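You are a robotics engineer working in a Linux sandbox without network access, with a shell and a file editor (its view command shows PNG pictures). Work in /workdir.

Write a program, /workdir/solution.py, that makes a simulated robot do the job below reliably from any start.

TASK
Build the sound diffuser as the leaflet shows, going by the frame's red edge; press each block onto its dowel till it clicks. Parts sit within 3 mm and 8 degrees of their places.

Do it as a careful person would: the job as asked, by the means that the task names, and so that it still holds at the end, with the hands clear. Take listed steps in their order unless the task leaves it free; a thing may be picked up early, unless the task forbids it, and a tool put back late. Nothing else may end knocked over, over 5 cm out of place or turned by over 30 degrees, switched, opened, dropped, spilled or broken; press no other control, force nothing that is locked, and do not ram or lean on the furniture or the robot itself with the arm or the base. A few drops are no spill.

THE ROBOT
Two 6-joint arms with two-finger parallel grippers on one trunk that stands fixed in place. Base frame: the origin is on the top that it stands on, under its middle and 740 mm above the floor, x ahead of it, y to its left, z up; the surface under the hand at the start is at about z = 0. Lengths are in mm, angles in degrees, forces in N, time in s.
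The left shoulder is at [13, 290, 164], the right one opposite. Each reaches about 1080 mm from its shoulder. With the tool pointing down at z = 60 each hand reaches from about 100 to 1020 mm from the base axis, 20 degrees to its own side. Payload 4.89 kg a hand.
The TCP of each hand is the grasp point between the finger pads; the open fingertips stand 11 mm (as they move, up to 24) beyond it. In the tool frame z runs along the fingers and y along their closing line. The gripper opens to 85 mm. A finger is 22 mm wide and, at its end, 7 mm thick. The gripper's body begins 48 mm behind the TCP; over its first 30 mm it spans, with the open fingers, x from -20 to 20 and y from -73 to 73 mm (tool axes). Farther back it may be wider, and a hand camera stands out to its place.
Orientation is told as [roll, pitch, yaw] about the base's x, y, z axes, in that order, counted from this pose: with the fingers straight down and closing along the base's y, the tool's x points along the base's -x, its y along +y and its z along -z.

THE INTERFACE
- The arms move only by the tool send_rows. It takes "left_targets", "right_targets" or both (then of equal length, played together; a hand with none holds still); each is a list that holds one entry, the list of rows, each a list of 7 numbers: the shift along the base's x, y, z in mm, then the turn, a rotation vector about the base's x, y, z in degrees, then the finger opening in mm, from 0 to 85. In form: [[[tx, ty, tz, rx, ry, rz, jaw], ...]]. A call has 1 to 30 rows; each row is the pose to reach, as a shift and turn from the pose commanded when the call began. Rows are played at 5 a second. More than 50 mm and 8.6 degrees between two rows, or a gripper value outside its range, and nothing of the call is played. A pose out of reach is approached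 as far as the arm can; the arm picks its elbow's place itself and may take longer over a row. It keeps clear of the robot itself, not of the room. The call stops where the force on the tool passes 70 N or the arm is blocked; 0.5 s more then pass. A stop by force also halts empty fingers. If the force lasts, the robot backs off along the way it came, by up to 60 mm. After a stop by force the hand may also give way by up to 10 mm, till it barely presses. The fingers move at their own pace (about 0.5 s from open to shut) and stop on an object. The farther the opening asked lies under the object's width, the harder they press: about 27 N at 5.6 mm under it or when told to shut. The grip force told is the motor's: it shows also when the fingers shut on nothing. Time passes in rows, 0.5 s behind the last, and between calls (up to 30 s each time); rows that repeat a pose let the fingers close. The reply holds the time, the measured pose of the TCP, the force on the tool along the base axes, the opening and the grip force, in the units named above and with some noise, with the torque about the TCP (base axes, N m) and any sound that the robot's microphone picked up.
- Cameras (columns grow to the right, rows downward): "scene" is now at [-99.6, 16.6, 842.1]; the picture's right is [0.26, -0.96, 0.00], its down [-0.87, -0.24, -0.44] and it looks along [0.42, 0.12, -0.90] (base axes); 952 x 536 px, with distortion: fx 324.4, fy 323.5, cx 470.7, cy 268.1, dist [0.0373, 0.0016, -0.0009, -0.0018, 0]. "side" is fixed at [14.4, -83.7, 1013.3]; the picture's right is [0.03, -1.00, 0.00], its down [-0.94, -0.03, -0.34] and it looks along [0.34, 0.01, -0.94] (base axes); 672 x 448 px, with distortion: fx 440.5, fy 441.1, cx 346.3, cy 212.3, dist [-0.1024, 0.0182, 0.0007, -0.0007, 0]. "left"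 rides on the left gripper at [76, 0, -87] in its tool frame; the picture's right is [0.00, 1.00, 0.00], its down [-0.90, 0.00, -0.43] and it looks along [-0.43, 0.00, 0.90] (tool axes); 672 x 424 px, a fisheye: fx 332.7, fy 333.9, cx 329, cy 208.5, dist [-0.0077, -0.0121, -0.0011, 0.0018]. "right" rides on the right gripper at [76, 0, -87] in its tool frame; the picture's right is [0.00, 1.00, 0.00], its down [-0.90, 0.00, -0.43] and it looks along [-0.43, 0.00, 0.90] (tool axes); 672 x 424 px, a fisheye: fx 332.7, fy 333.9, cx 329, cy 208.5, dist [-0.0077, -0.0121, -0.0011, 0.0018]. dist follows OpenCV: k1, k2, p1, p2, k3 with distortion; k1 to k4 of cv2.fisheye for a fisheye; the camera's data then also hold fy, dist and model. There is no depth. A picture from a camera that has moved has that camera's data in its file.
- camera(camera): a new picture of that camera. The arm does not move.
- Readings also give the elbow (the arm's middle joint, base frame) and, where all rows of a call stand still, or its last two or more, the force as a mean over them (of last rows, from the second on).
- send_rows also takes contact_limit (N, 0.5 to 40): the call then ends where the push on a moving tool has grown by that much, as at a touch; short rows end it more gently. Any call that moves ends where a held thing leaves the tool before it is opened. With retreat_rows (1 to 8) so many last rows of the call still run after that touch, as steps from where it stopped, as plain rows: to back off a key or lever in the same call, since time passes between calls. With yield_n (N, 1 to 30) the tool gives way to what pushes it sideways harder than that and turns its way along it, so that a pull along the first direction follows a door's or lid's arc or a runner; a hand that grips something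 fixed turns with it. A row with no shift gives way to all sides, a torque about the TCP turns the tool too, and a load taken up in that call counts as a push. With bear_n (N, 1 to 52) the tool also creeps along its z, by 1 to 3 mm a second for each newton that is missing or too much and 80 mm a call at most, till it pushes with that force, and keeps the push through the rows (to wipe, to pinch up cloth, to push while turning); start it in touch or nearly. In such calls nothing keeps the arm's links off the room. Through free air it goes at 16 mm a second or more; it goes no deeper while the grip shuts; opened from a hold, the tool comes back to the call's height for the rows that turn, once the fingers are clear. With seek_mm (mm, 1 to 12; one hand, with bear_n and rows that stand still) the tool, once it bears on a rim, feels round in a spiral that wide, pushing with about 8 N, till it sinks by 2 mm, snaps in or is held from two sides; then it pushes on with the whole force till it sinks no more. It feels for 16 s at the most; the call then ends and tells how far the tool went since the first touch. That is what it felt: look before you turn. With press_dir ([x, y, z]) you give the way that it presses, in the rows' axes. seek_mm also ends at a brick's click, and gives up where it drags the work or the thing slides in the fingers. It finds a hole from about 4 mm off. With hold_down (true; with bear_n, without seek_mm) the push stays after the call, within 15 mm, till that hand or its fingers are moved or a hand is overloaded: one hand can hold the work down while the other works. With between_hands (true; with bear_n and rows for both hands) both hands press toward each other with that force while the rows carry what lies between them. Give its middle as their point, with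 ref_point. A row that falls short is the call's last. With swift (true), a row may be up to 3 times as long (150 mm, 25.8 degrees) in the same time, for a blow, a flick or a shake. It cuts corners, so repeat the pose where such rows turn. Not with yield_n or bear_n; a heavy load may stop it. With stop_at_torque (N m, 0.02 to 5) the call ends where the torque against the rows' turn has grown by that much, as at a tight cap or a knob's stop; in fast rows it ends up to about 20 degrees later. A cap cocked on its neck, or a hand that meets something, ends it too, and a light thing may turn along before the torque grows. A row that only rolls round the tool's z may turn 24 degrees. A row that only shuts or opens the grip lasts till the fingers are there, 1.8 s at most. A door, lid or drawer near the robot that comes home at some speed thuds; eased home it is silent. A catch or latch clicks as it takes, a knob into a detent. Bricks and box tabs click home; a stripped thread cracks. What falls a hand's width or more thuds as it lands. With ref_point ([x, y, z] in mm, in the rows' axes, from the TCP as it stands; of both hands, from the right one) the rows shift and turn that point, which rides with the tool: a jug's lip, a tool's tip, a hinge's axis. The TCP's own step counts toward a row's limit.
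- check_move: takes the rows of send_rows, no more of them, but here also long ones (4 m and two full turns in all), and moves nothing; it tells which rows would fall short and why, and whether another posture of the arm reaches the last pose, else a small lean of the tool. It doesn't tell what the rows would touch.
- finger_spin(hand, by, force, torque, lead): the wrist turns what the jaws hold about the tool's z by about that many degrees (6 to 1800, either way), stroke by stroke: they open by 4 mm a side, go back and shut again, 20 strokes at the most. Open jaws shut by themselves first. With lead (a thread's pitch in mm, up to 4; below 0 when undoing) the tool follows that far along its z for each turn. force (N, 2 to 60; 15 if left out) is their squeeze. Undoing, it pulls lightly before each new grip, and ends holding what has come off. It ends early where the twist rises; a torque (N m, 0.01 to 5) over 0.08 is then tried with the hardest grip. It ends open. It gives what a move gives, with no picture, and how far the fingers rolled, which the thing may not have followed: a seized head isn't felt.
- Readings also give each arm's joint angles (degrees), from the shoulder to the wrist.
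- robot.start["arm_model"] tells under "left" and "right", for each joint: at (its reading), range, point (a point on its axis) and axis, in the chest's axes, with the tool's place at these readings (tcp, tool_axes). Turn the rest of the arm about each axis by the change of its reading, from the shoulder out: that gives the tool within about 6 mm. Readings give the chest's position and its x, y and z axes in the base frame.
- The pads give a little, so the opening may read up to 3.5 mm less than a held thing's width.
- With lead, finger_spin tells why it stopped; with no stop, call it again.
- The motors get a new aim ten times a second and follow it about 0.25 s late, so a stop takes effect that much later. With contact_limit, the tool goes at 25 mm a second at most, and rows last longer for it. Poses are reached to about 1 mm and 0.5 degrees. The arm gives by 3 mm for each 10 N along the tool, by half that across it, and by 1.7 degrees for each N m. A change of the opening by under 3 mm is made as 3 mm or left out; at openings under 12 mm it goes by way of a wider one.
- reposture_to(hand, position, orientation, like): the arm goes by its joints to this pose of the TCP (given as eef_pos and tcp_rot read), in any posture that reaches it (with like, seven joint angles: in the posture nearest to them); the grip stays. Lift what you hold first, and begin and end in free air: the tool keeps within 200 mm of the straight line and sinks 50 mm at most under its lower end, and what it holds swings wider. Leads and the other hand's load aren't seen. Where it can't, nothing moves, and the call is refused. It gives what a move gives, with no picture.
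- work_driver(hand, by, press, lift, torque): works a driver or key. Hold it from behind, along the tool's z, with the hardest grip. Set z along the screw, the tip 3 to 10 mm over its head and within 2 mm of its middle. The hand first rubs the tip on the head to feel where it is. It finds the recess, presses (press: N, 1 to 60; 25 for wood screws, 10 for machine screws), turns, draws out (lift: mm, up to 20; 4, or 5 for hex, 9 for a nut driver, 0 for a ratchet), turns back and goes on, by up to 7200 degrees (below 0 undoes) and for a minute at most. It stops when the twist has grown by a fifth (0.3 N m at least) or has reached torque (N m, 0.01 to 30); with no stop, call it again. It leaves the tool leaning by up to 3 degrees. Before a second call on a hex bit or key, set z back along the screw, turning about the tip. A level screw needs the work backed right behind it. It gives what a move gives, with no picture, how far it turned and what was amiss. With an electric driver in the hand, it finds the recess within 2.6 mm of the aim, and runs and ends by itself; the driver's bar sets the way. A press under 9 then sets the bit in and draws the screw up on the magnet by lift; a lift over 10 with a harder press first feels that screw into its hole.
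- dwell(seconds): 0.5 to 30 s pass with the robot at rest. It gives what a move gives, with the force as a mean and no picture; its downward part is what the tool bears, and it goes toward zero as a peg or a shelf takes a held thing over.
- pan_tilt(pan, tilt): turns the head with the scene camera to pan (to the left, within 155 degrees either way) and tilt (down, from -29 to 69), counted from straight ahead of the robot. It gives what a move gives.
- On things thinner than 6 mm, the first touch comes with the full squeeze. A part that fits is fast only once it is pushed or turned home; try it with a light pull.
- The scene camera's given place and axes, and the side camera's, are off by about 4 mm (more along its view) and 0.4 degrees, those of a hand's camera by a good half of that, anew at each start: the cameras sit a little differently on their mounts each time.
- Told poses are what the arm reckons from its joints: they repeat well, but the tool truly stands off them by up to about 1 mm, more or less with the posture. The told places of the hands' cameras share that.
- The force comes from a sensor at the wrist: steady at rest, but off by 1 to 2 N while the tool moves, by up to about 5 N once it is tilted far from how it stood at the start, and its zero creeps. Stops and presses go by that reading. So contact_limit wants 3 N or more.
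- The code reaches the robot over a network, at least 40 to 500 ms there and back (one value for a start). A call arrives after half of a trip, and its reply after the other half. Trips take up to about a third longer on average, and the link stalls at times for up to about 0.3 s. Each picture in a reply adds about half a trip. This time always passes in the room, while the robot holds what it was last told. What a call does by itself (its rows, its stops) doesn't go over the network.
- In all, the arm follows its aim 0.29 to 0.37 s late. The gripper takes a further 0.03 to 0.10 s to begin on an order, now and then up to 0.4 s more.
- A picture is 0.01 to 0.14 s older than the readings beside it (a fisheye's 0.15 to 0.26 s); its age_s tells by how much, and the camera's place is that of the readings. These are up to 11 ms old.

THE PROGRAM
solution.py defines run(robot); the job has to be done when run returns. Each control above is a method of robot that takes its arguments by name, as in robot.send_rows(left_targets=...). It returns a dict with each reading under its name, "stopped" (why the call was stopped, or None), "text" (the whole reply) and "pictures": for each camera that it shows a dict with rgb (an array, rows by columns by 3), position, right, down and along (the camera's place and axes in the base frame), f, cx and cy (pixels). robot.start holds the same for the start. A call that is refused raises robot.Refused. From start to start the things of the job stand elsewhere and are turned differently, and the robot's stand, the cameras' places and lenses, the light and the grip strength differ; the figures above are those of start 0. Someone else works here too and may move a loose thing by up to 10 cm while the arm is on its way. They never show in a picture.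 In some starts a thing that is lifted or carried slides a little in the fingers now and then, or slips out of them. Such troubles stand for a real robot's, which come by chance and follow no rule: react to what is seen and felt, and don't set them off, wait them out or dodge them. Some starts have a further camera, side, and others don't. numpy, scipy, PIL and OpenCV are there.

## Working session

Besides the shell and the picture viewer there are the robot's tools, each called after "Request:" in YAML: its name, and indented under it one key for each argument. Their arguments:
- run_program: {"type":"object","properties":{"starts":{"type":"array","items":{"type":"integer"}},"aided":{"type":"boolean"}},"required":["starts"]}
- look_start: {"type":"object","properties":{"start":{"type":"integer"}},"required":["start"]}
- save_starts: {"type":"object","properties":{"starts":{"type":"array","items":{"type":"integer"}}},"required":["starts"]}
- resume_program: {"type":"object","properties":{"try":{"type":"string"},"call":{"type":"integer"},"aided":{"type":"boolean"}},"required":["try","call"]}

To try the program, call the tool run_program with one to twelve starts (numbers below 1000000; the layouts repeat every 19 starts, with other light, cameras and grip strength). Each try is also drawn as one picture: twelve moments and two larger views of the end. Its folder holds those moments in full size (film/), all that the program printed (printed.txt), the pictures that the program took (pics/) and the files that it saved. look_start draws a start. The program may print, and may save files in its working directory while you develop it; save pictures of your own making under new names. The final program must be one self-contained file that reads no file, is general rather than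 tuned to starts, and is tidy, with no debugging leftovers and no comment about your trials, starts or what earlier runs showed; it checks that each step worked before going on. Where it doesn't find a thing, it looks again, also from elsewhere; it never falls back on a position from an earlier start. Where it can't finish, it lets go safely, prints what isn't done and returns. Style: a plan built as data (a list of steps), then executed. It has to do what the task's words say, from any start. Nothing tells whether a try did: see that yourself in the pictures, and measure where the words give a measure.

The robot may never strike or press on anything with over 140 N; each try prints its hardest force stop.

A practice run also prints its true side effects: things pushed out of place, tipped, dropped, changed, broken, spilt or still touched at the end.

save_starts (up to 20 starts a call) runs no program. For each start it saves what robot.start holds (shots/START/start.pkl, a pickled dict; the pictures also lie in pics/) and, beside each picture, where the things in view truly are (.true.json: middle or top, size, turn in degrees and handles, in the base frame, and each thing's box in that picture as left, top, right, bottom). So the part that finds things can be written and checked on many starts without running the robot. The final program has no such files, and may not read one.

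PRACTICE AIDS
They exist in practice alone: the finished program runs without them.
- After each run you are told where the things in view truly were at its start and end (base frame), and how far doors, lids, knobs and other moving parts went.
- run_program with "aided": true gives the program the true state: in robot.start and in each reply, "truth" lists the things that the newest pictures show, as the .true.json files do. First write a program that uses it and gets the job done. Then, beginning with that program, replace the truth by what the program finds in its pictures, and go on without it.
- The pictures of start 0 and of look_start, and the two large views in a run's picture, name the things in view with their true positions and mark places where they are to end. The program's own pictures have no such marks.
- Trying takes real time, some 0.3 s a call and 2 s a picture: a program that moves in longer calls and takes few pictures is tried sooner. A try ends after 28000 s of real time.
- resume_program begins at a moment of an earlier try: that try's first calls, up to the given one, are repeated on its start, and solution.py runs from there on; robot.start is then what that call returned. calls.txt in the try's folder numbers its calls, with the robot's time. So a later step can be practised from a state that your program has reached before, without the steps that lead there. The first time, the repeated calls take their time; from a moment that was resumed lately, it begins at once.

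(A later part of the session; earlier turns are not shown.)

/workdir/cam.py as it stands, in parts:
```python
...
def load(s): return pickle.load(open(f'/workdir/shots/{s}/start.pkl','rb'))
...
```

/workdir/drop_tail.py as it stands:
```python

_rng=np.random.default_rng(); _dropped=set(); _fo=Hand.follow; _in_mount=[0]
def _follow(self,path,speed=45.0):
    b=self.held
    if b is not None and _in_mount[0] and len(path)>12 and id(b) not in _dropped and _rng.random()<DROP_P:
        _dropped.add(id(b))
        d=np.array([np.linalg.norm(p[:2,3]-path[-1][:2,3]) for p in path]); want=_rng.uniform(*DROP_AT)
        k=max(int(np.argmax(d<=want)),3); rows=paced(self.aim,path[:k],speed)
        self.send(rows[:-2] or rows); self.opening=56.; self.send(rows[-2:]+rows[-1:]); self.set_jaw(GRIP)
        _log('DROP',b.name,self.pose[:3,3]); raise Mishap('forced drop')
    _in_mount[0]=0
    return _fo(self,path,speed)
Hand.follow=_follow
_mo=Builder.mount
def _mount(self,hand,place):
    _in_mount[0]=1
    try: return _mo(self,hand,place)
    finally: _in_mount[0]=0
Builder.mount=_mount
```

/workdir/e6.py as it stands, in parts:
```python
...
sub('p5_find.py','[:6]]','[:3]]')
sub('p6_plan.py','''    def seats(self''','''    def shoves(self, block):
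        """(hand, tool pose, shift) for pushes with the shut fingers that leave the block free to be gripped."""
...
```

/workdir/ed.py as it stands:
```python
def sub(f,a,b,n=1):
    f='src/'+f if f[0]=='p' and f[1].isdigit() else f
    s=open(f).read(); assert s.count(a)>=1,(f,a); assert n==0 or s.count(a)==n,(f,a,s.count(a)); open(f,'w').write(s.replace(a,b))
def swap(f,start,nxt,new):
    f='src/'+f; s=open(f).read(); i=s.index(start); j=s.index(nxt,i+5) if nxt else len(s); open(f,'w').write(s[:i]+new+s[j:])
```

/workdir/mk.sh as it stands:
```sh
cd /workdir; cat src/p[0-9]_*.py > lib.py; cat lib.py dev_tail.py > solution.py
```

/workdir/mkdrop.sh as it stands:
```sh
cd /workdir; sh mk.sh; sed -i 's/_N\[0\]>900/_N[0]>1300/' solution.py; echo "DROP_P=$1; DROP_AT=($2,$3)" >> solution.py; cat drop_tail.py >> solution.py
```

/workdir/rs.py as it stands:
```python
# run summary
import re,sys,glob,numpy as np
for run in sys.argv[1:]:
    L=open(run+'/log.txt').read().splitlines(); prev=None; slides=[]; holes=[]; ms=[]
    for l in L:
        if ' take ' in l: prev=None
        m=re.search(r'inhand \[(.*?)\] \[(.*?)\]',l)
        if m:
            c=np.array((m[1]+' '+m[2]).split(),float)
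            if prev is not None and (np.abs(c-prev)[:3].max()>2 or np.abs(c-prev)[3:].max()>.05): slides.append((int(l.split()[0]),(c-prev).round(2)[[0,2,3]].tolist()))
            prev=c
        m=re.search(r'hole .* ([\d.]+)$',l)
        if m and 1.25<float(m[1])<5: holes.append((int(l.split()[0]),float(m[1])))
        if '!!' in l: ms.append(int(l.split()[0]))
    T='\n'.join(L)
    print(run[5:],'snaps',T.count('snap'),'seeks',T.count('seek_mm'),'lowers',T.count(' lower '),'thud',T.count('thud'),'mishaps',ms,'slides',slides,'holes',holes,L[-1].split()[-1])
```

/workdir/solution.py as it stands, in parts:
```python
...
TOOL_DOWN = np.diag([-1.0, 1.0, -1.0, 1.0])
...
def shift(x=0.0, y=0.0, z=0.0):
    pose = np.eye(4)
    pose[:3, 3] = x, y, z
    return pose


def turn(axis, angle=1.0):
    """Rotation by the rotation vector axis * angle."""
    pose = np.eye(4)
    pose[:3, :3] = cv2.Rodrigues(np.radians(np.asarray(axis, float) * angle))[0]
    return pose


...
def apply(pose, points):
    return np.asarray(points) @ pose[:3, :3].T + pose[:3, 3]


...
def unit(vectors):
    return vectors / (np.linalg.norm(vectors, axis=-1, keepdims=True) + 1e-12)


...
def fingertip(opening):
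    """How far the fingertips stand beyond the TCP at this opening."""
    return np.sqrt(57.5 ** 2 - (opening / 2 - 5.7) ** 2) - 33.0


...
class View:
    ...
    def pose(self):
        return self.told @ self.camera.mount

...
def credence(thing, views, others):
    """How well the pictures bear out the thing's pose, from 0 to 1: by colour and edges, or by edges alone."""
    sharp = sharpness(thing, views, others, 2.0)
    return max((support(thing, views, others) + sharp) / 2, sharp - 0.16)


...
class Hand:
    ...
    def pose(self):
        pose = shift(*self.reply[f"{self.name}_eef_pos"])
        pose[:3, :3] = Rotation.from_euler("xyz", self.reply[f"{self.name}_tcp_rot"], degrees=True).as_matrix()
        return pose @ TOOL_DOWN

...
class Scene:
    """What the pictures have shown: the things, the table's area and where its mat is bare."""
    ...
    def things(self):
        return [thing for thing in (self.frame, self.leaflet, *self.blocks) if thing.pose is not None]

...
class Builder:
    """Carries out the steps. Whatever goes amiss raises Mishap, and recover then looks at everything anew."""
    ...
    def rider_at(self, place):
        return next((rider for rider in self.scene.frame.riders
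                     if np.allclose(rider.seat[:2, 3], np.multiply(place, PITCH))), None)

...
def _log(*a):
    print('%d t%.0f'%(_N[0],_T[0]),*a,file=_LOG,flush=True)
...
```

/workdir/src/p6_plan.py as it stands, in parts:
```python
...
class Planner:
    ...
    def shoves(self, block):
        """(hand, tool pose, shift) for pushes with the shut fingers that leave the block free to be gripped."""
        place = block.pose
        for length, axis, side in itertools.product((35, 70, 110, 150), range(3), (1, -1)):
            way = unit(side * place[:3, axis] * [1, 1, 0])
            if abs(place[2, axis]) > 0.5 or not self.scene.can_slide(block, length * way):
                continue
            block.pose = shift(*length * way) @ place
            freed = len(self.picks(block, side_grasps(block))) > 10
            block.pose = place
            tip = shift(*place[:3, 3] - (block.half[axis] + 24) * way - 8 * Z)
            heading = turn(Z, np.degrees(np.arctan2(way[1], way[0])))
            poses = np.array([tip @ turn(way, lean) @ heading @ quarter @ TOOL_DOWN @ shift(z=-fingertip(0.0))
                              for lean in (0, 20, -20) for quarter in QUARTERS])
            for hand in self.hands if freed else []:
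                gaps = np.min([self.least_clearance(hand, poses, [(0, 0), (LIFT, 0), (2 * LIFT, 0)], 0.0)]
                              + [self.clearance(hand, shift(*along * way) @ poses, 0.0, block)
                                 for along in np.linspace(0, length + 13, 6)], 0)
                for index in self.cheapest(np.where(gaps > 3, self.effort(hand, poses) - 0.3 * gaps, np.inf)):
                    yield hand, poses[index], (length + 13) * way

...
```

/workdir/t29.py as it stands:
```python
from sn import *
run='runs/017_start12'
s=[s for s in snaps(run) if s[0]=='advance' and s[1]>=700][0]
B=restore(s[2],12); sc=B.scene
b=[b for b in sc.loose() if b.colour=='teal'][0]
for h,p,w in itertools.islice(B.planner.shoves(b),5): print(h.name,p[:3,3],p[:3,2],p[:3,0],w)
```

```bash
cd /workdir && python3 - <<'E'
from ed import *
sub('p6_plan.py','''        for length, axis, side in itertools.product((35, 70, 110, 150), range(3), (1, -1)):
            way = unit(side * place[:3, axis] * [1, 1, 0])
''','''        for length, heading, axis in itertools.product((35, 70, 110, 150), (0, 180, 8, -8, 172, 188), range(3)):
            way = apply(turn(Z, heading), unit(place[:3, axis] * [1, 1, 0]))
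''')
sub('p6_plan.py','''            tip = shift(*place[:3, 3] - (block.half[axis] + 24) * way - 8 * Z)
            heading = turn(Z, np.degrees(np.arctan2(way[1], way[0])))
            poses = np.array([tip @ turn(way, lean) @ heading @ quarter @ TOOL_DOWN @ shift(z=-fingertip(0.0))
''','''            tip = shift(*place[:3, 3] - (block.half[axis] + 24) * way - 8 * Z)
            tip[:3, :2] = np.transpose([way, np.cross(Z, way)])
            poses = np.array([tip @ turn(X, lean) @ quarter @ TOOL_DOWN @ shift(z=-fingertip(0.0))
''')
E
cat > mkres.py <<'E'
# solution.py that takes up a dev snapshot: python3 mkres.py run call [kind]
import sys,os,pickle,base64,zlib
os.system('sh mk.sh')
S=pickle.load(open(sys.argv[1]+'/snap.pkl','rb')); s=[s for s in S if s[1]==int(sys.argv[2]) and s[0] in('advance','recover')][0]
open('solution.py','a').write('''
import base64,zlib
_ST=_pickle.loads(zlib.decompress(base64.b64decode(%r)))
_bi=Builder.__init__
def _init(B,robot):
    robot.start=dict(robot.start); pics={n:dict(position=[0,0,0],right=X,down=Y,along=Z) for n in('left','right')}; robot.start['pictures']=pics
    for k,v in _pickle.loads(zlib.decompress(base64.b64decode(%r))).items(): robot.start.setdefault(k,v)
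    _bi(B,robot); sc=B.scene; B.calibrated=True
    for t,(n,p,seat,bk) in zip([sc.frame,sc.leaflet]+sc.blocks,_ST['things']):
        t.pose=p
        if isinstance(t,Block):
            t.seat=seat; t.bore_known=bk
            if seat is not None: sc.frame.riders.append(t); t.pressed=t.clicked=True
    for k in('area','bare'): setattr(sc,k,np.unpackbits(_ST[k])[:sc.area.size].reshape(sc.area.shape).astype(bool))
    sc.certain=_ST['certain']
    for h in B.hands:
        d=_ST['hands'][h.name]; h.aim=d['aim']; h.opening=d['opening']; h.lens=d['lens']; h.standby=d['standby']; h.camera.mount=d['mount']; h.camera.mat=d['mat']
        h.held=None if d['held'] is None else sc.blocks[d['held']]; h.in_hand=d['in_hand']
Builder.__init__=_init
_co=Builder.carry_out
Builder.carry_out=lambda B,st: True if B.rider_at(st.place) else _co(B,st)
'''%(base64.b64encode(zlib.compress(pickle.dumps(s[2]))),base64.b64encode(zlib.compress(pickle.dumps({k:v for k,v in pickle.load(open('shots/%d/start.pkl'%(int(sys.argv[1].split('start')[1])%19),'rb')).items() if k in('arm_model','chest position')})))))
E
python3 mkres.py runs/017_start12 700; python3 t29.py; python3 -c "import solution"
```

```text
right [387.23 -24.41  42.99] [ 0.01 -0.34 -0.94] [ 0.03 -0.94  0.34] [-47.97  -1.66   0.  ]
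right [387.51 -32.69  44.45] [ 0.  0. -1.] [-1.   -0.03  0.  ] [-47.97  -1.66   0.  ]
right [387.51 -32.69  44.45] [ 0.  0. -1.] [1.   0.03 0.  ] [-47.97  -1.66   0.  ]
right [387.51 -32.69  44.45] [ 0.  0. -1.] [ 0.03 -1.    0.  ] [-47.97  -1.66   0.  ]
right [387.51 -32.69  44.45] [ 0.  0. -1.] [-0.03  1.    0.  ] [-47.97  -1.66   0.  ]
```

Request:
resume_program:
  try: "017_start12"
  call: 700
  aided: true

```text
start 12: the program ran to its end; ended at 1987 s after 194 calls; force stops 0; side effects: none; picture: runs/018_start12/film.png
truly, at the start (base frame, mm): diffuser frame middle [342.0, 99.0, 18.0], turned 2.0 degrees; cream diffuser block middle [191.0, 275.0, 25.0], turned 28.0 degrees; cream diffuser block middle [407.0, -182.0, 28.0], turned 137.0 degrees; orange diffuser block middle [412.0, 324.0, 31.0], turned 19.0 degrees; orange diffuser block middle [198.0, -171.0, 31.0], turned 142.0 degrees; teal diffuser block middle [335.0, 262.0, 56.0], turned -86.0 degrees; teal diffuser block middle [285.0, -145.0, 31.0], turned -114.0 degrees; brown diffuser block middle [331.0, 360.0, 31.0], turned 176.0 degrees; brown diffuser block middle [389.0, -94.0, 31.0], turned 25.0 degrees; diffuser leaflet middle [573.0, 174.0, 133.0], turned -88.0 degrees; first block board middle [330.0, 305.0, 4.0], turned -90.0 degrees; second block board middle [298.0, -128.0, 4.0], turned -92.0 degrees
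truly, at the end (base frame, mm): diffuser frame middle [343.0, 100.0, 18.0], turned 2.0 degrees; cream diffuser block middle [342.0, 146.0, 35.0], turned 92.0 degrees; cream diffuser block middle [298.0, 52.0, 35.0], turned 92.0 degrees; orange diffuser block middle [390.0, 55.0, 49.0], turned -179.0 degrees; orange diffuser block middle [297.0, 99.0, 49.0], turned 91.0 degrees; teal diffuser block middle [388.0, 147.0, 64.0], turned 92.0 degrees; teal diffuser block middle [344.0, 54.0, 63.0], turned 92.0 degrees; brown diffuser block middle [343.0, 100.0, 77.0], turned 1.0 degrees; brown diffuser block middle [295.0, 145.0, 77.0], turned -89.0 degrees
```

```bash
cd /workdir && head -60 runs/018_start12/log.txt | cut -c1-200; python3 rs.py runs/018_start12; cat runs/018_start12/printed.txt
```

```text
0 t0 advance Step(colour='teal', place=(-1, 0))
0 t0 move_aside teal block
0 t0 move_aside brown block
0 t0 inspect brown block
1 t1563    rows l 15  [338.6, -187.8, 84.4] [0.2, -24.8, 59.9] F [-0.6, -0.3, 0.0] gap 58.0  
1 t1563 look left
2 t1563      refit brown block [ 0.44  1.49 -0.43  0.32  0.34  0.18] sharp 0.94
2 t1563      hole brown block 1 15.45
2 t1563 take brown block 
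3 t1570    rows l 25  [387.2, -119.1, 167.9] [-6.5, -4.6, -86.9] F [-0.3, -0.2, -0.9] gap 76.0  
4 t1573    rows l 9  [396.4, -104.5, 111.7] [-0.1, -14.9, -122.3] F [-0.4, -0.4, -0.3] gap 76.0  
4 t1573 look left
5 t1573      refit brown block [-1.27 -2.21  0.18 -0.08 -0.06 -0.12] sharp 0.94
6 t1574    rows l 4  [394.3, -107.0, 112.1] [-0.1, -14.9, -122.3] F [-0.6, -0.3, -0.5] gap 76.0  
7 t1578    rows l 14 {'contact_limit': 6.0} [385.5, -121.7, 44.9] [-0.1, -14.9, -122.3] F [-0.3, -0.3, -0.5] gap 76.0  
8 t1579    rows l 2  [385.5, -121.6, 45.1] [-0.2, -14.9, -122.3] F [-0.1, -0.1, -0.2] gap 44.9  
9 t1581    rows l 6  [385.5, -121.4, 79.6] [-0.1, -14.9, -122.3] F [-0.1, -0.1, -1.9] gap 44.9  
9 t1581 look left
10 t1581      inhand sharp 0.87
10 t1581      inhand [28.02 -0.1  38.48] [ 0.97 -0.   -0.26] [0.26 0.   0.97]
10 t1581 set_down left
11 t1588    rows l 28  [258.9, -264.9, 79.4] [-0.9, 74.9, -0.5] F [-1.4, -2.6, -2.4] gap 44.9  
11 t1588 look left
12 t1588      inhand sharp 0.85
12 t1588      inhand [28.19 -0.   38.29] [ 0.97 -0.01 -0.25] [0.25 0.   0.97]
13 t1590    rows l 4  [258.8, -265.1, 56.7] [-1.9, 75.2, -1.5] F [-1.6, -2.6, -2.2] gap 44.9  
14 t1592    rows l 11 {'contact_limit': 4.0} [259.1, -264.9, 43.7] [-1.8, 75.3, -1.4] F [-1.7, -2.5, -0.5] gap 44.9 CONTACT 
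14 t1592 look left
15 t1592      inhand sharp 0.85
15 t1592      inhand [28.21  0.03 38.53] [ 0.97 -0.01 -0.25] [0.25 0.   0.97]
16 t1594    rows l 2  [259.1, -264.9, 43.6] [-1.8, 75.3, -1.4] F [-1.5, -2.6, -0.8] gap 70.9  
17 t1596    rows l 6  [327.0, -264.3, 61.0] [-1.8, 75.3, -1.4] F [-1.6, -2.7, -1.3] gap 70.9  
17 t1596 advance Step(colour='teal', place=(-1, 0))
17 t1596 move_aside teal block
18 t1603    rows l 25  [0.2, 192.4, 616.3] [-0.2, 0.0, -70.0] F [-0.1, -0.4, -0.2] gap 70.9  
19 t1608    rows r 20  [387.5, -24.1, 112.9] [-0.3, 19.9, 91.3] F [-0.6, -1.2, -0.2] gap 0.0  
20 t1611    rows r 14 {'contact_limit': 6.0} [387.8, -24.6, 43.3] [-0.3, 19.9, 91.3] F [-0.4, -0.7, -0.4] gap 0.0  
21 t1614    rows r 10 {'contact_limit': 6.0} [339.5, -25.9, 43.5] [-0.3, 19.9, 91.3] F [0.1, -0.8, -0.5] gap 0.0  
22 t1615    rows r 4  [346.9, -25.5, 43.5] [-0.3, 19.9, 91.3] F [-0.4, -0.8, -0.5] gap 0.0  
22 t1615 recover
23 t1618    rows r 12  [346.7, -25.7, 309.6] [-0.3, 19.9, 91.3] F [-0.4, -1.0, -1.1] gap 0.0  
23 t1618 survey
24 t1624    rows r 22  [314.7, -161.9, 319.9] [-3.3, -2.6, -53.3] F [0.0, -0.3, -0.7] gap 85.2  
25 t1626    rows r 8  [300.0, -184.9, 300.2] [-0.1, -0.1, -90.5] F [-0.1, -0.1, -0.2] gap 85.2  
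27 t1630    rows r 16  [279.9, -185.1, 329.3] [0.0, -0.1, -0.6] F [0.4, -0.7, -0.5] gap 85.2  
29 t1634    rows r 16  [300.6, -185.3, 300.2] [0.2, 0.0, 89.5] F [-0.2, -0.1, -0.1] gap 85.2  
31 t1637    rows r 10  [300.2, 50.3, 250.0] [0.0, 0.0, 89.4] F [-0.1, -0.5, -0.5] gap 85.2  
33 t1641    rows r 18  [300.3, 50.4, 300.1] [-0.1, -0.2, -0.5] F [-0.2, -0.5, 0.1] gap 85.2  
35 t1646    rows r 18  [299.7, 50.1, 249.8] [0.0, -0.2, -90.6] F [-0.2, -0.3, -0.9] gap 85.2  
37 t1652    rows r 24  [30.3, -168.4, 607.2] [-0.2, -0.1, 57.5] F [-0.1, -0.4, -0.6] gap 85.2  
38 t1653    rows r 4  [0.0, -193.7, 616.5] [-0.3, 0.0, 69.3] F [-0.1, 0.0, -0.7] gap 85.2  
39 t1658    rows l 22  [290.9, 265.9, 335.8] [0.1, 0.2, 79.4] F [-0.8, 0.1, -0.3] gap 85.2  
40 t1660    rows l 4  [300.1, 284.9, 300.2] [-0.1, 0.0, 90.1] F [-0.5, 0.4, -0.3] gap 85.2  
42 t1664    rows l 16  [280.2, 284.7, 330.0] [0.1, 0.0, 0.0] F [-0.8, 0.1, -0.6] gap 85.2  
44 t1668    rows l 16  [299.6, 285.2, 300.1] [-0.3, 0.1, -89.9] F [-0.3, 0.5, -0.4] gap 85.2  
46 t1671    rows l 10  [300.1, 49.8, 250.1] [-0.1, -0.1, -89.8] F [-1.2, 0.1, -0.4] gap 85.2  
48 t1675    rows l 18  [299.6, 50.3, 299.9] [-0.1, -0.2, -0.3] F [-0.7, 0.1, -0.1] gap 85.2  
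50 t1680    rows l 18  [300.4, 50.1, 249.8] [-0.1, 0.1, 89.9] F [-0.5, -0.1, -0.4] gap 85.2  
51 t1680      frame [342.33 100.27   0.17] [-0. -0.  1.]
51 t1680      leaflet [480.02 171.67   0.34] [ 0. -0.  1.]
018_start12 snaps 3 seeks 1 lowers 3 thud 0 mishaps [] slides [(102, [-4.07, 0.53, 0.0]), (159, [0.03, 2.09, 0.0])] holes [] 22
```

View /workdir/runs/018_start12/film.png

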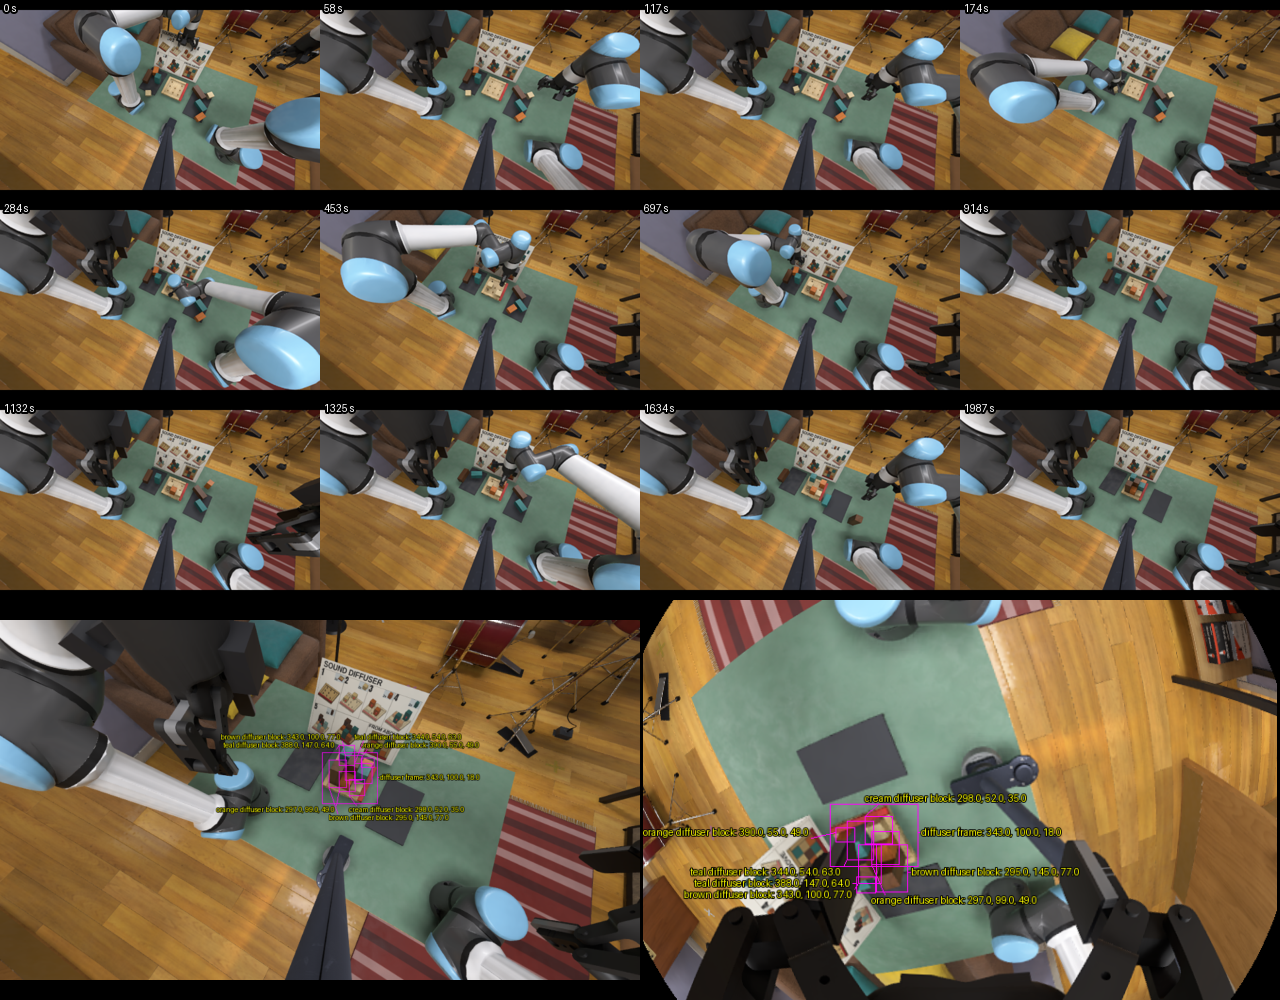

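```bash
cd /workdir && sh mkdrop.sh 1 0 75 && cat >> solution.py <<'E'
_co=Builder.carry_out
Builder.carry_out=lambda B,st: st.colour=='cream' and _co(B,st)
_sf=Scene.seek_on_frame
def _sof(sc,b,views):
    _sf(sc,b,views); _log('seek_on_frame',b.name,None if b.pose is None else (b.pose[:3,3],b.pose[:3,2],credence(b,views,sc.things())))
Scene.seek_on_frame=_sof
_print=print
def print(t,*a,**k):
    if not str(t).startswith('Not done') or 'cream' in t: _print(t,*a,**k)
E
python3 -c "import solution"
```

```text
(no output)
```

Request:
run_program:
  starts: [0,2,3,4,5,6]
  aided: true

```text
start 0: the program ran to its end; ended at 1413 s after 545 calls; force stops 0; side effects: none; picture: runs/019_start0/film.png
truly, at the start (base frame, mm): diffuser frame middle [325.0, 40.0, 18.0], turned -98.0 degrees; cream diffuser block middle [234.0, 213.0, 28.0], turned -99.0 degrees; cream diffuser block middle [242.0, -132.0, 28.0], turned -95.0 degrees; orange diffuser block middle [233.0, 311.0, 31.0], turned 4.0 degrees; orange diffuser block middle [394.0, -143.0, 31.0], turned 33.0 degrees; teal diffuser block middle [327.0, 212.0, 56.0], turned -87.0 degrees; teal diffuser block middle [319.0, -198.0, 31.0], turned -100.0 degrees; brown diffuser block middle [370.0, 294.0, 31.0], turned 120.0 degrees; brown diffuser block middle [400.0, -218.0, 70.0], turned -94.0 degrees; diffuser leaflet middle [580.0, 55.0, 133.0], turned -89.0 degrees; second block board middle [330.0, -175.0, 4.0], turned -90.0 degrees
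truly, at the end (base frame, mm): diffuser frame middle [324.0, 40.0, 18.0], turned -98.0 degrees; cream diffuser block middle [319.0, 8.0, 42.0], turned -96.0 degrees; cream diffuser block middle [370.0, 33.0, 35.0], turned -99.0 degrees; orange diffuser block middle [564.0, -371.0, 34.0], turned 0.0 degrees; orange diffuser block middle [424.0, 434.0, 34.0], turned 20.0 degrees; teal diffuser block middle [214.0, -299.0, 48.0], turned -170.0 degrees; teal diffuser block middle [320.0, 504.0, 48.0], turned 41.0 degrees; brown diffuser block middle [495.0, 539.0, 62.0], turned 40.0 degrees; brown diffuser block middle [354.0, -335.0, 62.0], turned -130.0 degrees
The cream block for (1, 0): the fingers did not close on the cream block.
The cream block for (1, 0): forced drop.
The cream block for (1, 0): forced drop.
The cream block for (1, 0): the cream block is not where it was.
The cream block for (1, 0): the cream block is not where it was.
The cream block for (1, 0): the cream block is not where it was.
Not done: the cream block for (-1, 1) is not on its dowel.

start 2: the program ran to its end; ended at 742 s after 322 calls; force stops 0; side effects: none; picture: runs/019_start2/film.png
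truly, at the start (base frame, mm): diffuser frame middle [222.0, 94.0, 18.0], turned -95.0 degrees; cream diffuser block middle [136.0, 263.0, 26.0], turned 74.0 degrees; cream diffuser block middle [145.0, -71.0, 25.0], turned 85.0 degrees; orange diffuser block middle [231.0, 339.0, 31.0], turned 13.0 degrees; orange diffuser block middle [153.0, -200.0, 31.0], turned -119.0 degrees; teal diffuser block middle [274.0, 255.0, 56.0], turned -89.0 degrees; teal diffuser block middle [263.0, -59.0, 31.0], turned 136.0 degrees; brown diffuser block middle [327.0, 364.0, 31.0], turned 101.0 degrees; brown diffuser block middle [352.0, -157.0, 31.0], turned -175.0 degrees; diffuser leaflet middle [532.0, 107.0, 133.0], turned -90.0 degrees
truly, at the end (base frame, mm): diffuser frame middle [222.0, 97.0, 18.0], turned -93.0 degrees; cream diffuser block middle [268.0, 94.0, 35.0], turned 87.0 degrees; cream diffuser block middle [179.0, 145.0, 35.0], turned -4.0 degrees; orange diffuser block middle [231.0, 339.0, 31.0], turned 14.0 degrees; orange diffuser block middle [153.0, -200.0, 31.0], turned -119.0 degrees; teal diffuser block middle [274.0, 255.0, 56.0], turned -89.0 degrees; teal diffuser block middle [263.0, -59.0, 31.0], turned 137.0 degrees; brown diffuser block middle [327.0, 364.0, 31.0], turned 100.0 degrees; brown diffuser block middle [352.0, -157.0, 31.0], turned -171.0 degrees
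The cream block for (1, 0): forced drop.
The cream block for (-1, 1): forced drop.

start 3: the program ran to its end; ended at 1043 s after 402 calls; force stops 0; side effects: none; picture: runs/019_start3/film.png
truly, at the start (base frame, mm): diffuser frame middle [246.0, 46.0, 18.0], turned 72.0 degrees; cream diffuser block middle [219.0, 212.0, 28.0], turned -54.0 degrees; cream diffuser block middle [397.0, -160.0, 28.0], turned -10.0 degrees; orange diffuser block middle [195.0, 319.0, 29.0], turned 180.0 degrees; orange diffuser block middle [207.0, -224.0, 31.0], turned 170.0 degrees; teal diffuser block middle [335.0, 212.0, 56.0], turned -86.0 degrees; teal diffuser block middle [328.0, -134.0, 56.0], turned -78.0 degrees; brown diffuser block middle [315.0, 324.0, 31.0], turned 136.0 degrees; brown diffuser block middle [365.0, -262.0, 30.0], turned -86.0 degrees; diffuser leaflet middle [580.0, 22.0, 133.0], turned -88.0 degrees; second block board middle [327.0, -178.0, 4.0], turned -85.0 degrees
truly, at the end (base frame, mm): diffuser frame middle [246.0, 45.0, 18.0], turned 71.0 degrees; cream diffuser block middle [274.0, -14.0, 35.0], turned -108.0 degrees; cream diffuser block middle [202.0, 60.0, 35.0], turned -109.0 degrees; orange diffuser block middle [195.0, 319.0, 29.0], turned 180.0 degrees; orange diffuser block middle [207.0, -224.0, 31.0], turned 170.0 degrees; teal diffuser block middle [335.0, 212.0, 56.0], turned -86.0 degrees; teal diffuser block middle [328.0, -134.0, 56.0], turned -78.0 degrees; brown diffuser block middle [315.0, 324.0, 31.0], turned 133.0 degrees; brown diffuser block middle [365.0, -262.0, 30.0], turned -86.0 degrees
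The cream block for (1, 0): forced drop.
The cream block for (1, 0): forced drop.
The cream block for (1, 0): the fingers did not close on the cream block.
The cream block for (1, 0): the cream block does not go onto its dowel.

start 4: the program ran to its end; ended at 1198 s after 501 calls; force stops 0; side effects: none; picture: runs/019_start4/film.png
truly, at the start (base frame, mm): diffuser frame middle [193.0, 82.0, 18.0], turned -93.0 degrees; cream diffuser block middle [179.0, 296.0, 28.0], turned -106.0 degrees; cream diffuser block middle [352.0, -83.0, 28.0], turned -17.0 degrees; orange diffuser block middle [172.0, 367.0, 31.0], turned -136.0 degrees; orange diffuser block middle [206.0, -214.0, 29.0], turned -99.0 degrees; teal diffuser block middle [271.0, 284.0, 56.0], turned -94.0 degrees; teal diffuser block middle [241.0, -93.0, 31.0], turned -135.0 degrees; brown diffuser block middle [317.0, 349.0, 31.0], turned 125.0 degrees; brown diffuser block middle [369.0, -200.0, 31.0], turned -28.0 degrees; diffuser leaflet middle [530.0, 103.0, 133.0], turned -89.0 degrees
truly, at the end (base frame, mm): diffuser frame middle [193.0, 82.0, 18.0], turned -93.0 degrees; cream diffuser block middle [239.0, 79.0, 35.0], turned 177.0 degrees; cream diffuser block middle [195.0, 42.0, 35.0], turned -157.0 degrees; orange diffuser block middle [217.0, 637.0, 34.0], turned 103.0 degrees; orange diffuser block middle [495.0, 576.0, 34.0], turned 1.0 degrees; teal diffuser block middle [529.0, -369.0, 48.0], turned -170.0 degrees; teal diffuser block middle [460.0, -229.0, 48.0], turned -100.0 degrees; brown diffuser block middle [251.0, -266.0, 62.0], turned 60.0 degrees; brown diffuser block middle [355.0, -299.0, 62.0], turned -121.0 degrees
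The cream block for (1, 0): forced drop.
The cream block for (-1, 1): forced drop.
The cream block for (-1, 1): the orange block did not come to rest on the mat.
The cream block for (-1, 1): the left hand was stopped in row 14 (left hand): the held thing left the tool; the commanded pose is now the measured one.
The cream block for (-1, 1): the cream block is not where it was.
The cream block for (-1, 1): the cream block is not where it was.
The cream block for (-1, 1): the left hand fell short of its goal.
Not done: the cream block for (-1, 1) is not on its dowel.

start 5: the program ran to its end; ended at 501 s after 211 calls; force stops 0; side effects: none; picture: runs/019_start5/film.png
truly, at the start (base frame, mm): diffuser frame middle [342.0, 37.0, 18.0], turned 84.0 degrees; cream diffuser block middle [225.0, 192.0, 28.0], turned 32.0 degrees; cream diffuser block middle [413.0, -137.0, 28.0], turned 159.0 degrees; orange diffuser block middle [420.0, 229.0, 31.0], turned -174.0 degrees; orange diffuser block middle [206.0, -187.0, 31.0], turned 133.0 degrees; teal diffuser block middle [335.0, 212.0, 56.0], turned -86.0 degrees; teal diffuser block middle [279.0, -138.0, 31.0], turned -16.0 degrees; brown diffuser block middle [195.0, 291.0, 30.0], turned -180.0 degrees; brown diffuser block middle [387.0, -240.0, 70.0], turned -95.0 degrees; diffuser leaflet middle [580.0, 91.0, 133.0], turned -89.0 degrees; second block board middle [318.0, -196.0, 4.0], turned -91.0 degrees
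truly, at the end (base frame, mm): diffuser frame middle [342.0, 38.0, 18.0], turned 84.0 degrees; cream diffuser block middle [296.0, 43.0, 35.0], turned -96.0 degrees; cream diffuser block middle [383.0, -13.0, 35.0], turned 84.0 degrees; orange diffuser block middle [420.0, 229.0, 31.0], turned -177.0 degrees; orange diffuser block middle [206.0, -187.0, 31.0], turned 136.0 degrees; teal diffuser block middle [335.0, 212.0, 56.0], turned -86.0 degrees; teal diffuser block middle [279.0, -138.0, 31.0], turned 0.0 degrees; brown diffuser block middle [195.0, 291.0, 30.0], turned -180.0 degrees; brown diffuser block middle [387.0, -240.0, 70.0], turned -95.0 degrees
The cream block for (1, 0): forced drop.
The cream block for (1, 0): forced drop.

start 6: the program ran to its end; ended at 744 s after 309 calls; force stops 0; side effects: none; picture: runs/019_start6/film.png
truly, at the start (base frame, mm): diffuser frame middle [294.0, 42.0, 18.0], turned -89.0 degrees; cream diffuser block middle [370.0, 301.0, 28.0], turned 114.0 degrees; cream diffuser block middle [211.0, -186.0, 28.0], turned -98.0 degrees; orange diffuser block middle [199.0, 316.0, 31.0], turned 102.0 degrees; orange diffuser block middle [262.0, -261.0, 29.0], turned -89.0 degrees; teal diffuser block middle [311.0, 220.0, 56.0], turned -77.0 degrees; teal diffuser block middle [339.0, -97.0, 31.0], turned 120.0 degrees; brown diffuser block middle [272.0, 323.0, 31.0], turned 95.0 degrees; brown diffuser block middle [398.0, -242.0, 31.0], turned -79.0 degrees; diffuser leaflet middle [564.0, 67.0, 133.0], turned -87.0 degrees
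truly, at the end (base frame, mm): diffuser frame middle [292.0, 41.0, 18.0], turned -90.0 degrees; cream diffuser block middle [338.0, 42.0, 35.0], turned -90.0 degrees; cream diffuser block middle [246.0, 87.0, 35.0], turned -90.0 degrees; orange diffuser block middle [199.0, 316.0, 31.0], turned 103.0 degrees; orange diffuser block middle [262.0, -261.0, 29.0], turned -89.0 degrees; teal diffuser block middle [310.0, 225.0, 56.0], turned -88.0 degrees; teal diffuser block middle [339.0, -98.0, 31.0], turned 157.0 degrees; brown diffuser block middle [272.0, 323.0, 31.0], turned 96.0 degrees; brown diffuser block middle [398.0, -242.0, 31.0], turned -78.0 degrees
The cream block for (1, 0): forced drop.
The cream block for (1, 0): forced drop.
The cream block for (-1, 1): the right hand was stopped in row 9 (right hand): the held thing left the tool; the commanded pose is now the measured one.
```

```bash
cd /workdir; for s in 0 4; do echo == $s; grep -v "rows\|look\|inhand\|   frame\|leaflet\|     orange\|     teal\|     brown\|set_down\|take [otb]\|refit [otb]\|hole [otb]\|inspect [otb]" runs/019_start$s/log.txt | cut -c1-170 | awk 'NR>8' | head -75; done; grep -h seek_on_frame runs/019_*/log.txt | cut -c1-150
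```

```text
== 0
39 t103 recover
40 t106 survey
67 t170      cream block [265.43 206.73  28.49] [ 0.   -0.01  1.  ]
67 t170      cream block [ 242.29 -132.06   28.59] [-0.    0.02  1.  ]
67 t170 advance Step(colour='cream', place=(1, 0))
67 t170 take cream block 
69 t178      refit cream block [ 0.55  0.37 -0.7  -0.64 -0.53 -0.05] sharp 0.92
69 t178      hole cream block 1 0.50
74 t188 mount left (1, 0)
77 t195 DROP cream block [354.   27.7 100.7]
77 t195 !! mount forced drop
77 t195 recover
79 t199 survey
106 t265 seek_on_frame cream block (array([321.12,   8.1 ,  42.88]), array([-0.05, -0.43,  0.9 ]), np.float64(0.7655201342281879))
106 t265      cream block [323.5    4.99  40.9 ] [ 0.99 -0.14  0.02]
106 t265      cream block [ 242.18 -131.95   28.65] [-0.    0.02  1.  ]
106 t265 advance Step(colour='cream', place=(1, 0))
106 t265 take cream block 
108 t288      refit cream block [ 0.09 -0.18  0.09  0.41  0.45 -0.1 ] sharp 0.92
108 t288      hole cream block 1 0.30
113 t298 mount right (1, 0)
116 t305 DROP cream block [334.9 -21.  149.6]
116 t305 !! mount forced drop
116 t305 recover
118 t309 survey
145 t373 seek_on_frame cream block (array([321.3 ,   7.95,  42.85]), array([-0.05, -0.43,  0.9 ]), np.float64(0.7513043478260869))
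145 t373      cream block [ 313.6  -115.32   36.87] [-0.21  0.49  0.85]
145 t373      cream block [324.41   2.47  40.11] [0.16 0.92 0.35]
145 t373 advance Step(colour='cream', place=(1, 0))
145 t373 move_aside cream block
145 t373 inspect cream block
148 t401      refit cream block [ 0.51 -0.27 -0.03 -0.6   0.17 -0.44] sharp 0.87
148 t401      hole cream block 1 34.05
148 t401 take cream block 
150 t405      refit cream block [ 0.04  0.09 -0.15  0.62 -0.44  0.23] sharp 0.92
150 t405      hole cream block -1 28.91
163 t434 advance Step(colour='cream', place=(1, 0))
163 t434 move_aside cream block
163 t434 take cream block 
166 t447      refit cream block [ 2.69  2.46  1.33 -2.39  3.23 -0.58] sharp 0.77
166 t447      hole cream block 1 0.75
178 t472 advance Step(colour='cream', place=(1, 0))
178 t472 move_aside cream block
178 t472 inspect cream block
183 t488      refit cream block [-2.16  2.02 -0.65  1.38  1.7   4.06] sharp 0.56
183 t488      hole cream block 1 0.82
183 t488 take cream block 
185 t491      refit cream block [-2.    2.18  3.99  1.38  2.33 -0.78] sharp 0.45
185 t491 recover
186 t494 survey
213 t558 seek_on_frame cream block (array([321.06,   8.02,  42.61]), array([-0.05, -0.42,  0.9 ]), np.float64(0.7755931458699472))
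213 t558      cream block [495.32 399.51  20.41] [-0.02 -0.02  1.  ]
213 t558      cream block [323.83   2.93  43.11] [-0.08 -0.27  0.96]
213 t558 advance Step(colour='cream', place=(1, 0))
213 t558 take cream block 
215 t584      refit cream block [ 4.48 -2.19  3.06  2.35  0.58  2.23] sharp 0.41
215 t584 recover
216 t587 survey
243 t652 seek_on_frame cream block (array([321.36,   8.04,  42.69]), array([-0.05, -0.43,  0.9 ]), np.float64(0.7733013937282229))
243 t652      cream block [495.96 400.    20.07] [-0.02 -0.01  1.  ]
243 t652      cream block [325.98   7.54  42.8 ] [-0.04 -0.43  0.9 ]
243 t652 advance Step(colour='cream', place=(1, 0))
243 t652 take cream block 
245 t678      refit cream block [ 0.4  -0.34 -1.3   0.51 -0.3   0.44] sharp 0.42
245 t678 recover
246 t682 survey
273 t744 seek_on_frame cream block (array([321.29,   8.13,  42.71]), array([-0.06, -0.43,  0.9 ]), np.float64(0.7728174603174602))
273 t744      cream block [495.7  399.44  20.45] [-0.01 -0.02  1.  ]
273 t744      cream block [324.31   6.54  41.87] [-0.   -0.41  0.91]
273 t744 advance Step(colour='cream', place=(1, 0))
273 t744 take cream block 
276 t771      refit cream block [ 0.18  0.79 -0.54  1.63 -1.17  4.4 ] sharp 0.59
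276 t771 advance Step(colour='cream', place=(1, 0))
276 t771 move_aside cream block
276 t771 inspect cream block
== 4
47 t110 advance Step(colour='cream', place=(1, 0))
47 t110 take cream block 
49 t112      refit cream block [-0.04 -0.21 -1.15  0.28  0.07  0.07] sharp 0.92
49 t112      hole cream block 1 0.38
54 t121 mount right (1, 0)
57 t127 DROP cream block [310.   35.7 176.1]
57 t127 !! mount forced drop
57 t127 recover
59 t130 survey
86 t189      cream block [331.51  20.08  20.25] [-0.01  0.    1.  ]
86 t189      cream block [351.34 -83.35  28.51] [0.   0.01 1.  ]
86 t189 advance Step(colour='cream', place=(1, 0))
86 t189 take cream block 
88 t196      refit cream block [ 0.26  1.12 -0.21 -0.2   0.36  0.11] sharp 0.92
88 t196      hole cream block 1 0.32
93 t205 mount left (1, 0)
95 t208      refit frame [ 0.07  0.54 -0.08 -0.   -0.    0.06] sharp 0.95
95 t208 lower left  (0, 0)
101 t219 advance Step(colour='cream', place=(-1, 1))
101 t219 take cream block 
103 t222      refit cream block [ 0.86  0.85 -0.63  0.52 -0.08  0.12] sharp 0.92
103 t222      hole cream block 1 0.41
108 t230 mount left (-1, 1)
112 t240 DROP cream block [161.7 119.5 125.6]
112 t240 !! mount forced drop
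112 t240 recover
114 t243 survey
142 t308 seek_on_frame cream block (array([194.84,  41.61,  35.36]), array([0.  , 0.01, 1.  ]), np.float64(0.7725301204819277))
142 t308      cream block [195.21  41.93  35.34] [-0.01 -0.01  1.  ]
142 t308 advance Step(colour='cream', place=(-1, 1))
142 t308 move_aside cream block
142 t308 move_aside teal block
161 t376 advance Step(colour='cream', place=(-1, 1))
161 t376 move_aside cream block
161 t376 move_aside orange block
182 t422 recover
195 t440 survey
222 t499      cream block [194.89  41.73  35.27] [ 0. -0.  1.]
222 t499 advance Step(colour='cream', place=(-1, 1))
222 t499 move_aside cream block
222 t499 move_aside teal block
237 t533 advance Step(colour='cream', place=(-1, 1))
237 t533 move_aside cream block
237 t533 move_aside brown block
243 t556 advance Step(colour='cream', place=(-1, 1))
243 t556 move_aside cream block
243 t556 move_aside brown block
257 t580 advance Step(colour='cream', place=(-1, 1))
257 t580 move_aside cream block
257 t580 move_aside brown block
277 t626 advance Step(colour='cream', place=(-1, 1))
277 t626 move_aside cream block
277 t626 move_aside orange block
292 t670 recover
295 t676 survey
322 t734      cream block [196.87  42.53  36.79] [-0.11 -0.02  0.99]
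322 t734 advance Step(colour='cream', place=(-1, 1))
322 t734 take cream block 
324 t743      refit cream block [-0.65  3.83  1.51 -1.01 -2.03 -1.05] sharp 0.39
324 t743 recover
325 t746 survey
352 t805 seek_on_frame cream block (array([194.99,  41.73,  35.28]), array([-0.  ,  0.01,  1.  ]), np.float64(0.7877077775497641))
352 t805      cream block [196.54  43.49  37.16] [-0.08 -0.05  1.  ]
352 t805 advance Step(colour='cream', place=(-1, 1))
352 t805 take cream block 
355 t833      refit cream block [-4.09  3.18  0.89 -2.51  0.31 -1.13] sharp 0.27
355 t833 recover
356 t836 survey
384 t900 seek_on_frame cream block (array([194.74,  41.69,  35.17]), array([0.01, 0.01, 1.  ]), np.float64(0.7723308270676691))
384 t900      cream block [194.8   41.75  35.13] [0.   0.01 1.  ]
384 t900 advance Step(colour='cream', place=(-1, 1))
384 t900 move_aside cream block
384 t900 take cream block 
387 t929      refit cream block [-0.11 -0.83 -1.97  0.02 -0.41  0.2 ] sharp 0.81
387 t929      hole cream block 1 40.13
106 t265 seek_on_frame cream block (array([321.12,   8.1 ,  42.88]), array([-0.05, -0.43,  0.9 ]), np.float64(0.7655201342281879))
145 t373 seek_on_frame cream block (array([321.3 ,   7.95,  42.85]), array([-0.05, -0.43,  0.9 ]), np.float64(0.7513043478260869))
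213 t558 seek_on_frame cream block (array([321.06,   8.02,  42.61]), array([-0.05, -0.42,  0.9 ]), np.float64(0.7755931458699472))
243 t652 seek_on_frame cream block (array([321.36,   8.04,  42.69]), array([-0.05, -0.43,  0.9 ]), np.float64(0.7733013937282229))
273 t744 seek_on_frame cream block (array([321.29,   8.13,  42.71]), array([-0.06, -0.43,  0.9 ]), np.float64(0.7728174603174602))
72 t166 seek_on_frame cream block None
120 t282 seek_on_frame cream block (array([285.07, 112.16,  44.54]), array([0.91, 0.31, 0.27]), np.float64(0.8145864023370203))
270 t606 seek_on_frame cream block (array([198.92,  84.03,  45.19]), array([0.73, 0.09, 0.68]), np.float64(0.7554078549848943))
113 t267 seek_on_frame cream block (array([225.72,  78.94,  44.24]), array([ 0.29, -0.46,  0.84]), np.float64(0.7499836333878886))
142 t308 seek_on_frame cream block (array([194.84,  41.61,  35.36]), array([0.  , 0.01, 1.  ]), np.float64(0.7725301204819277))
352 t805 seek_on_frame cream block (array([194.99,  41.73,  35.28]), array([-0.  ,  0.01,  1.  ]), np.float64(0.7877077775497641))
384 t900 seek_on_frame cream block (array([194.74,  41.69,  35.17]), array([0.01, 0.01, 1.  ]), np.float64(0.7723308270676691))
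113 t260 seek_on_frame cream block (array([285.74,  -2.32,  41.79]), array([ 0.96, -0.27, -0.01]), np.float64(0.8517441860465116))
```

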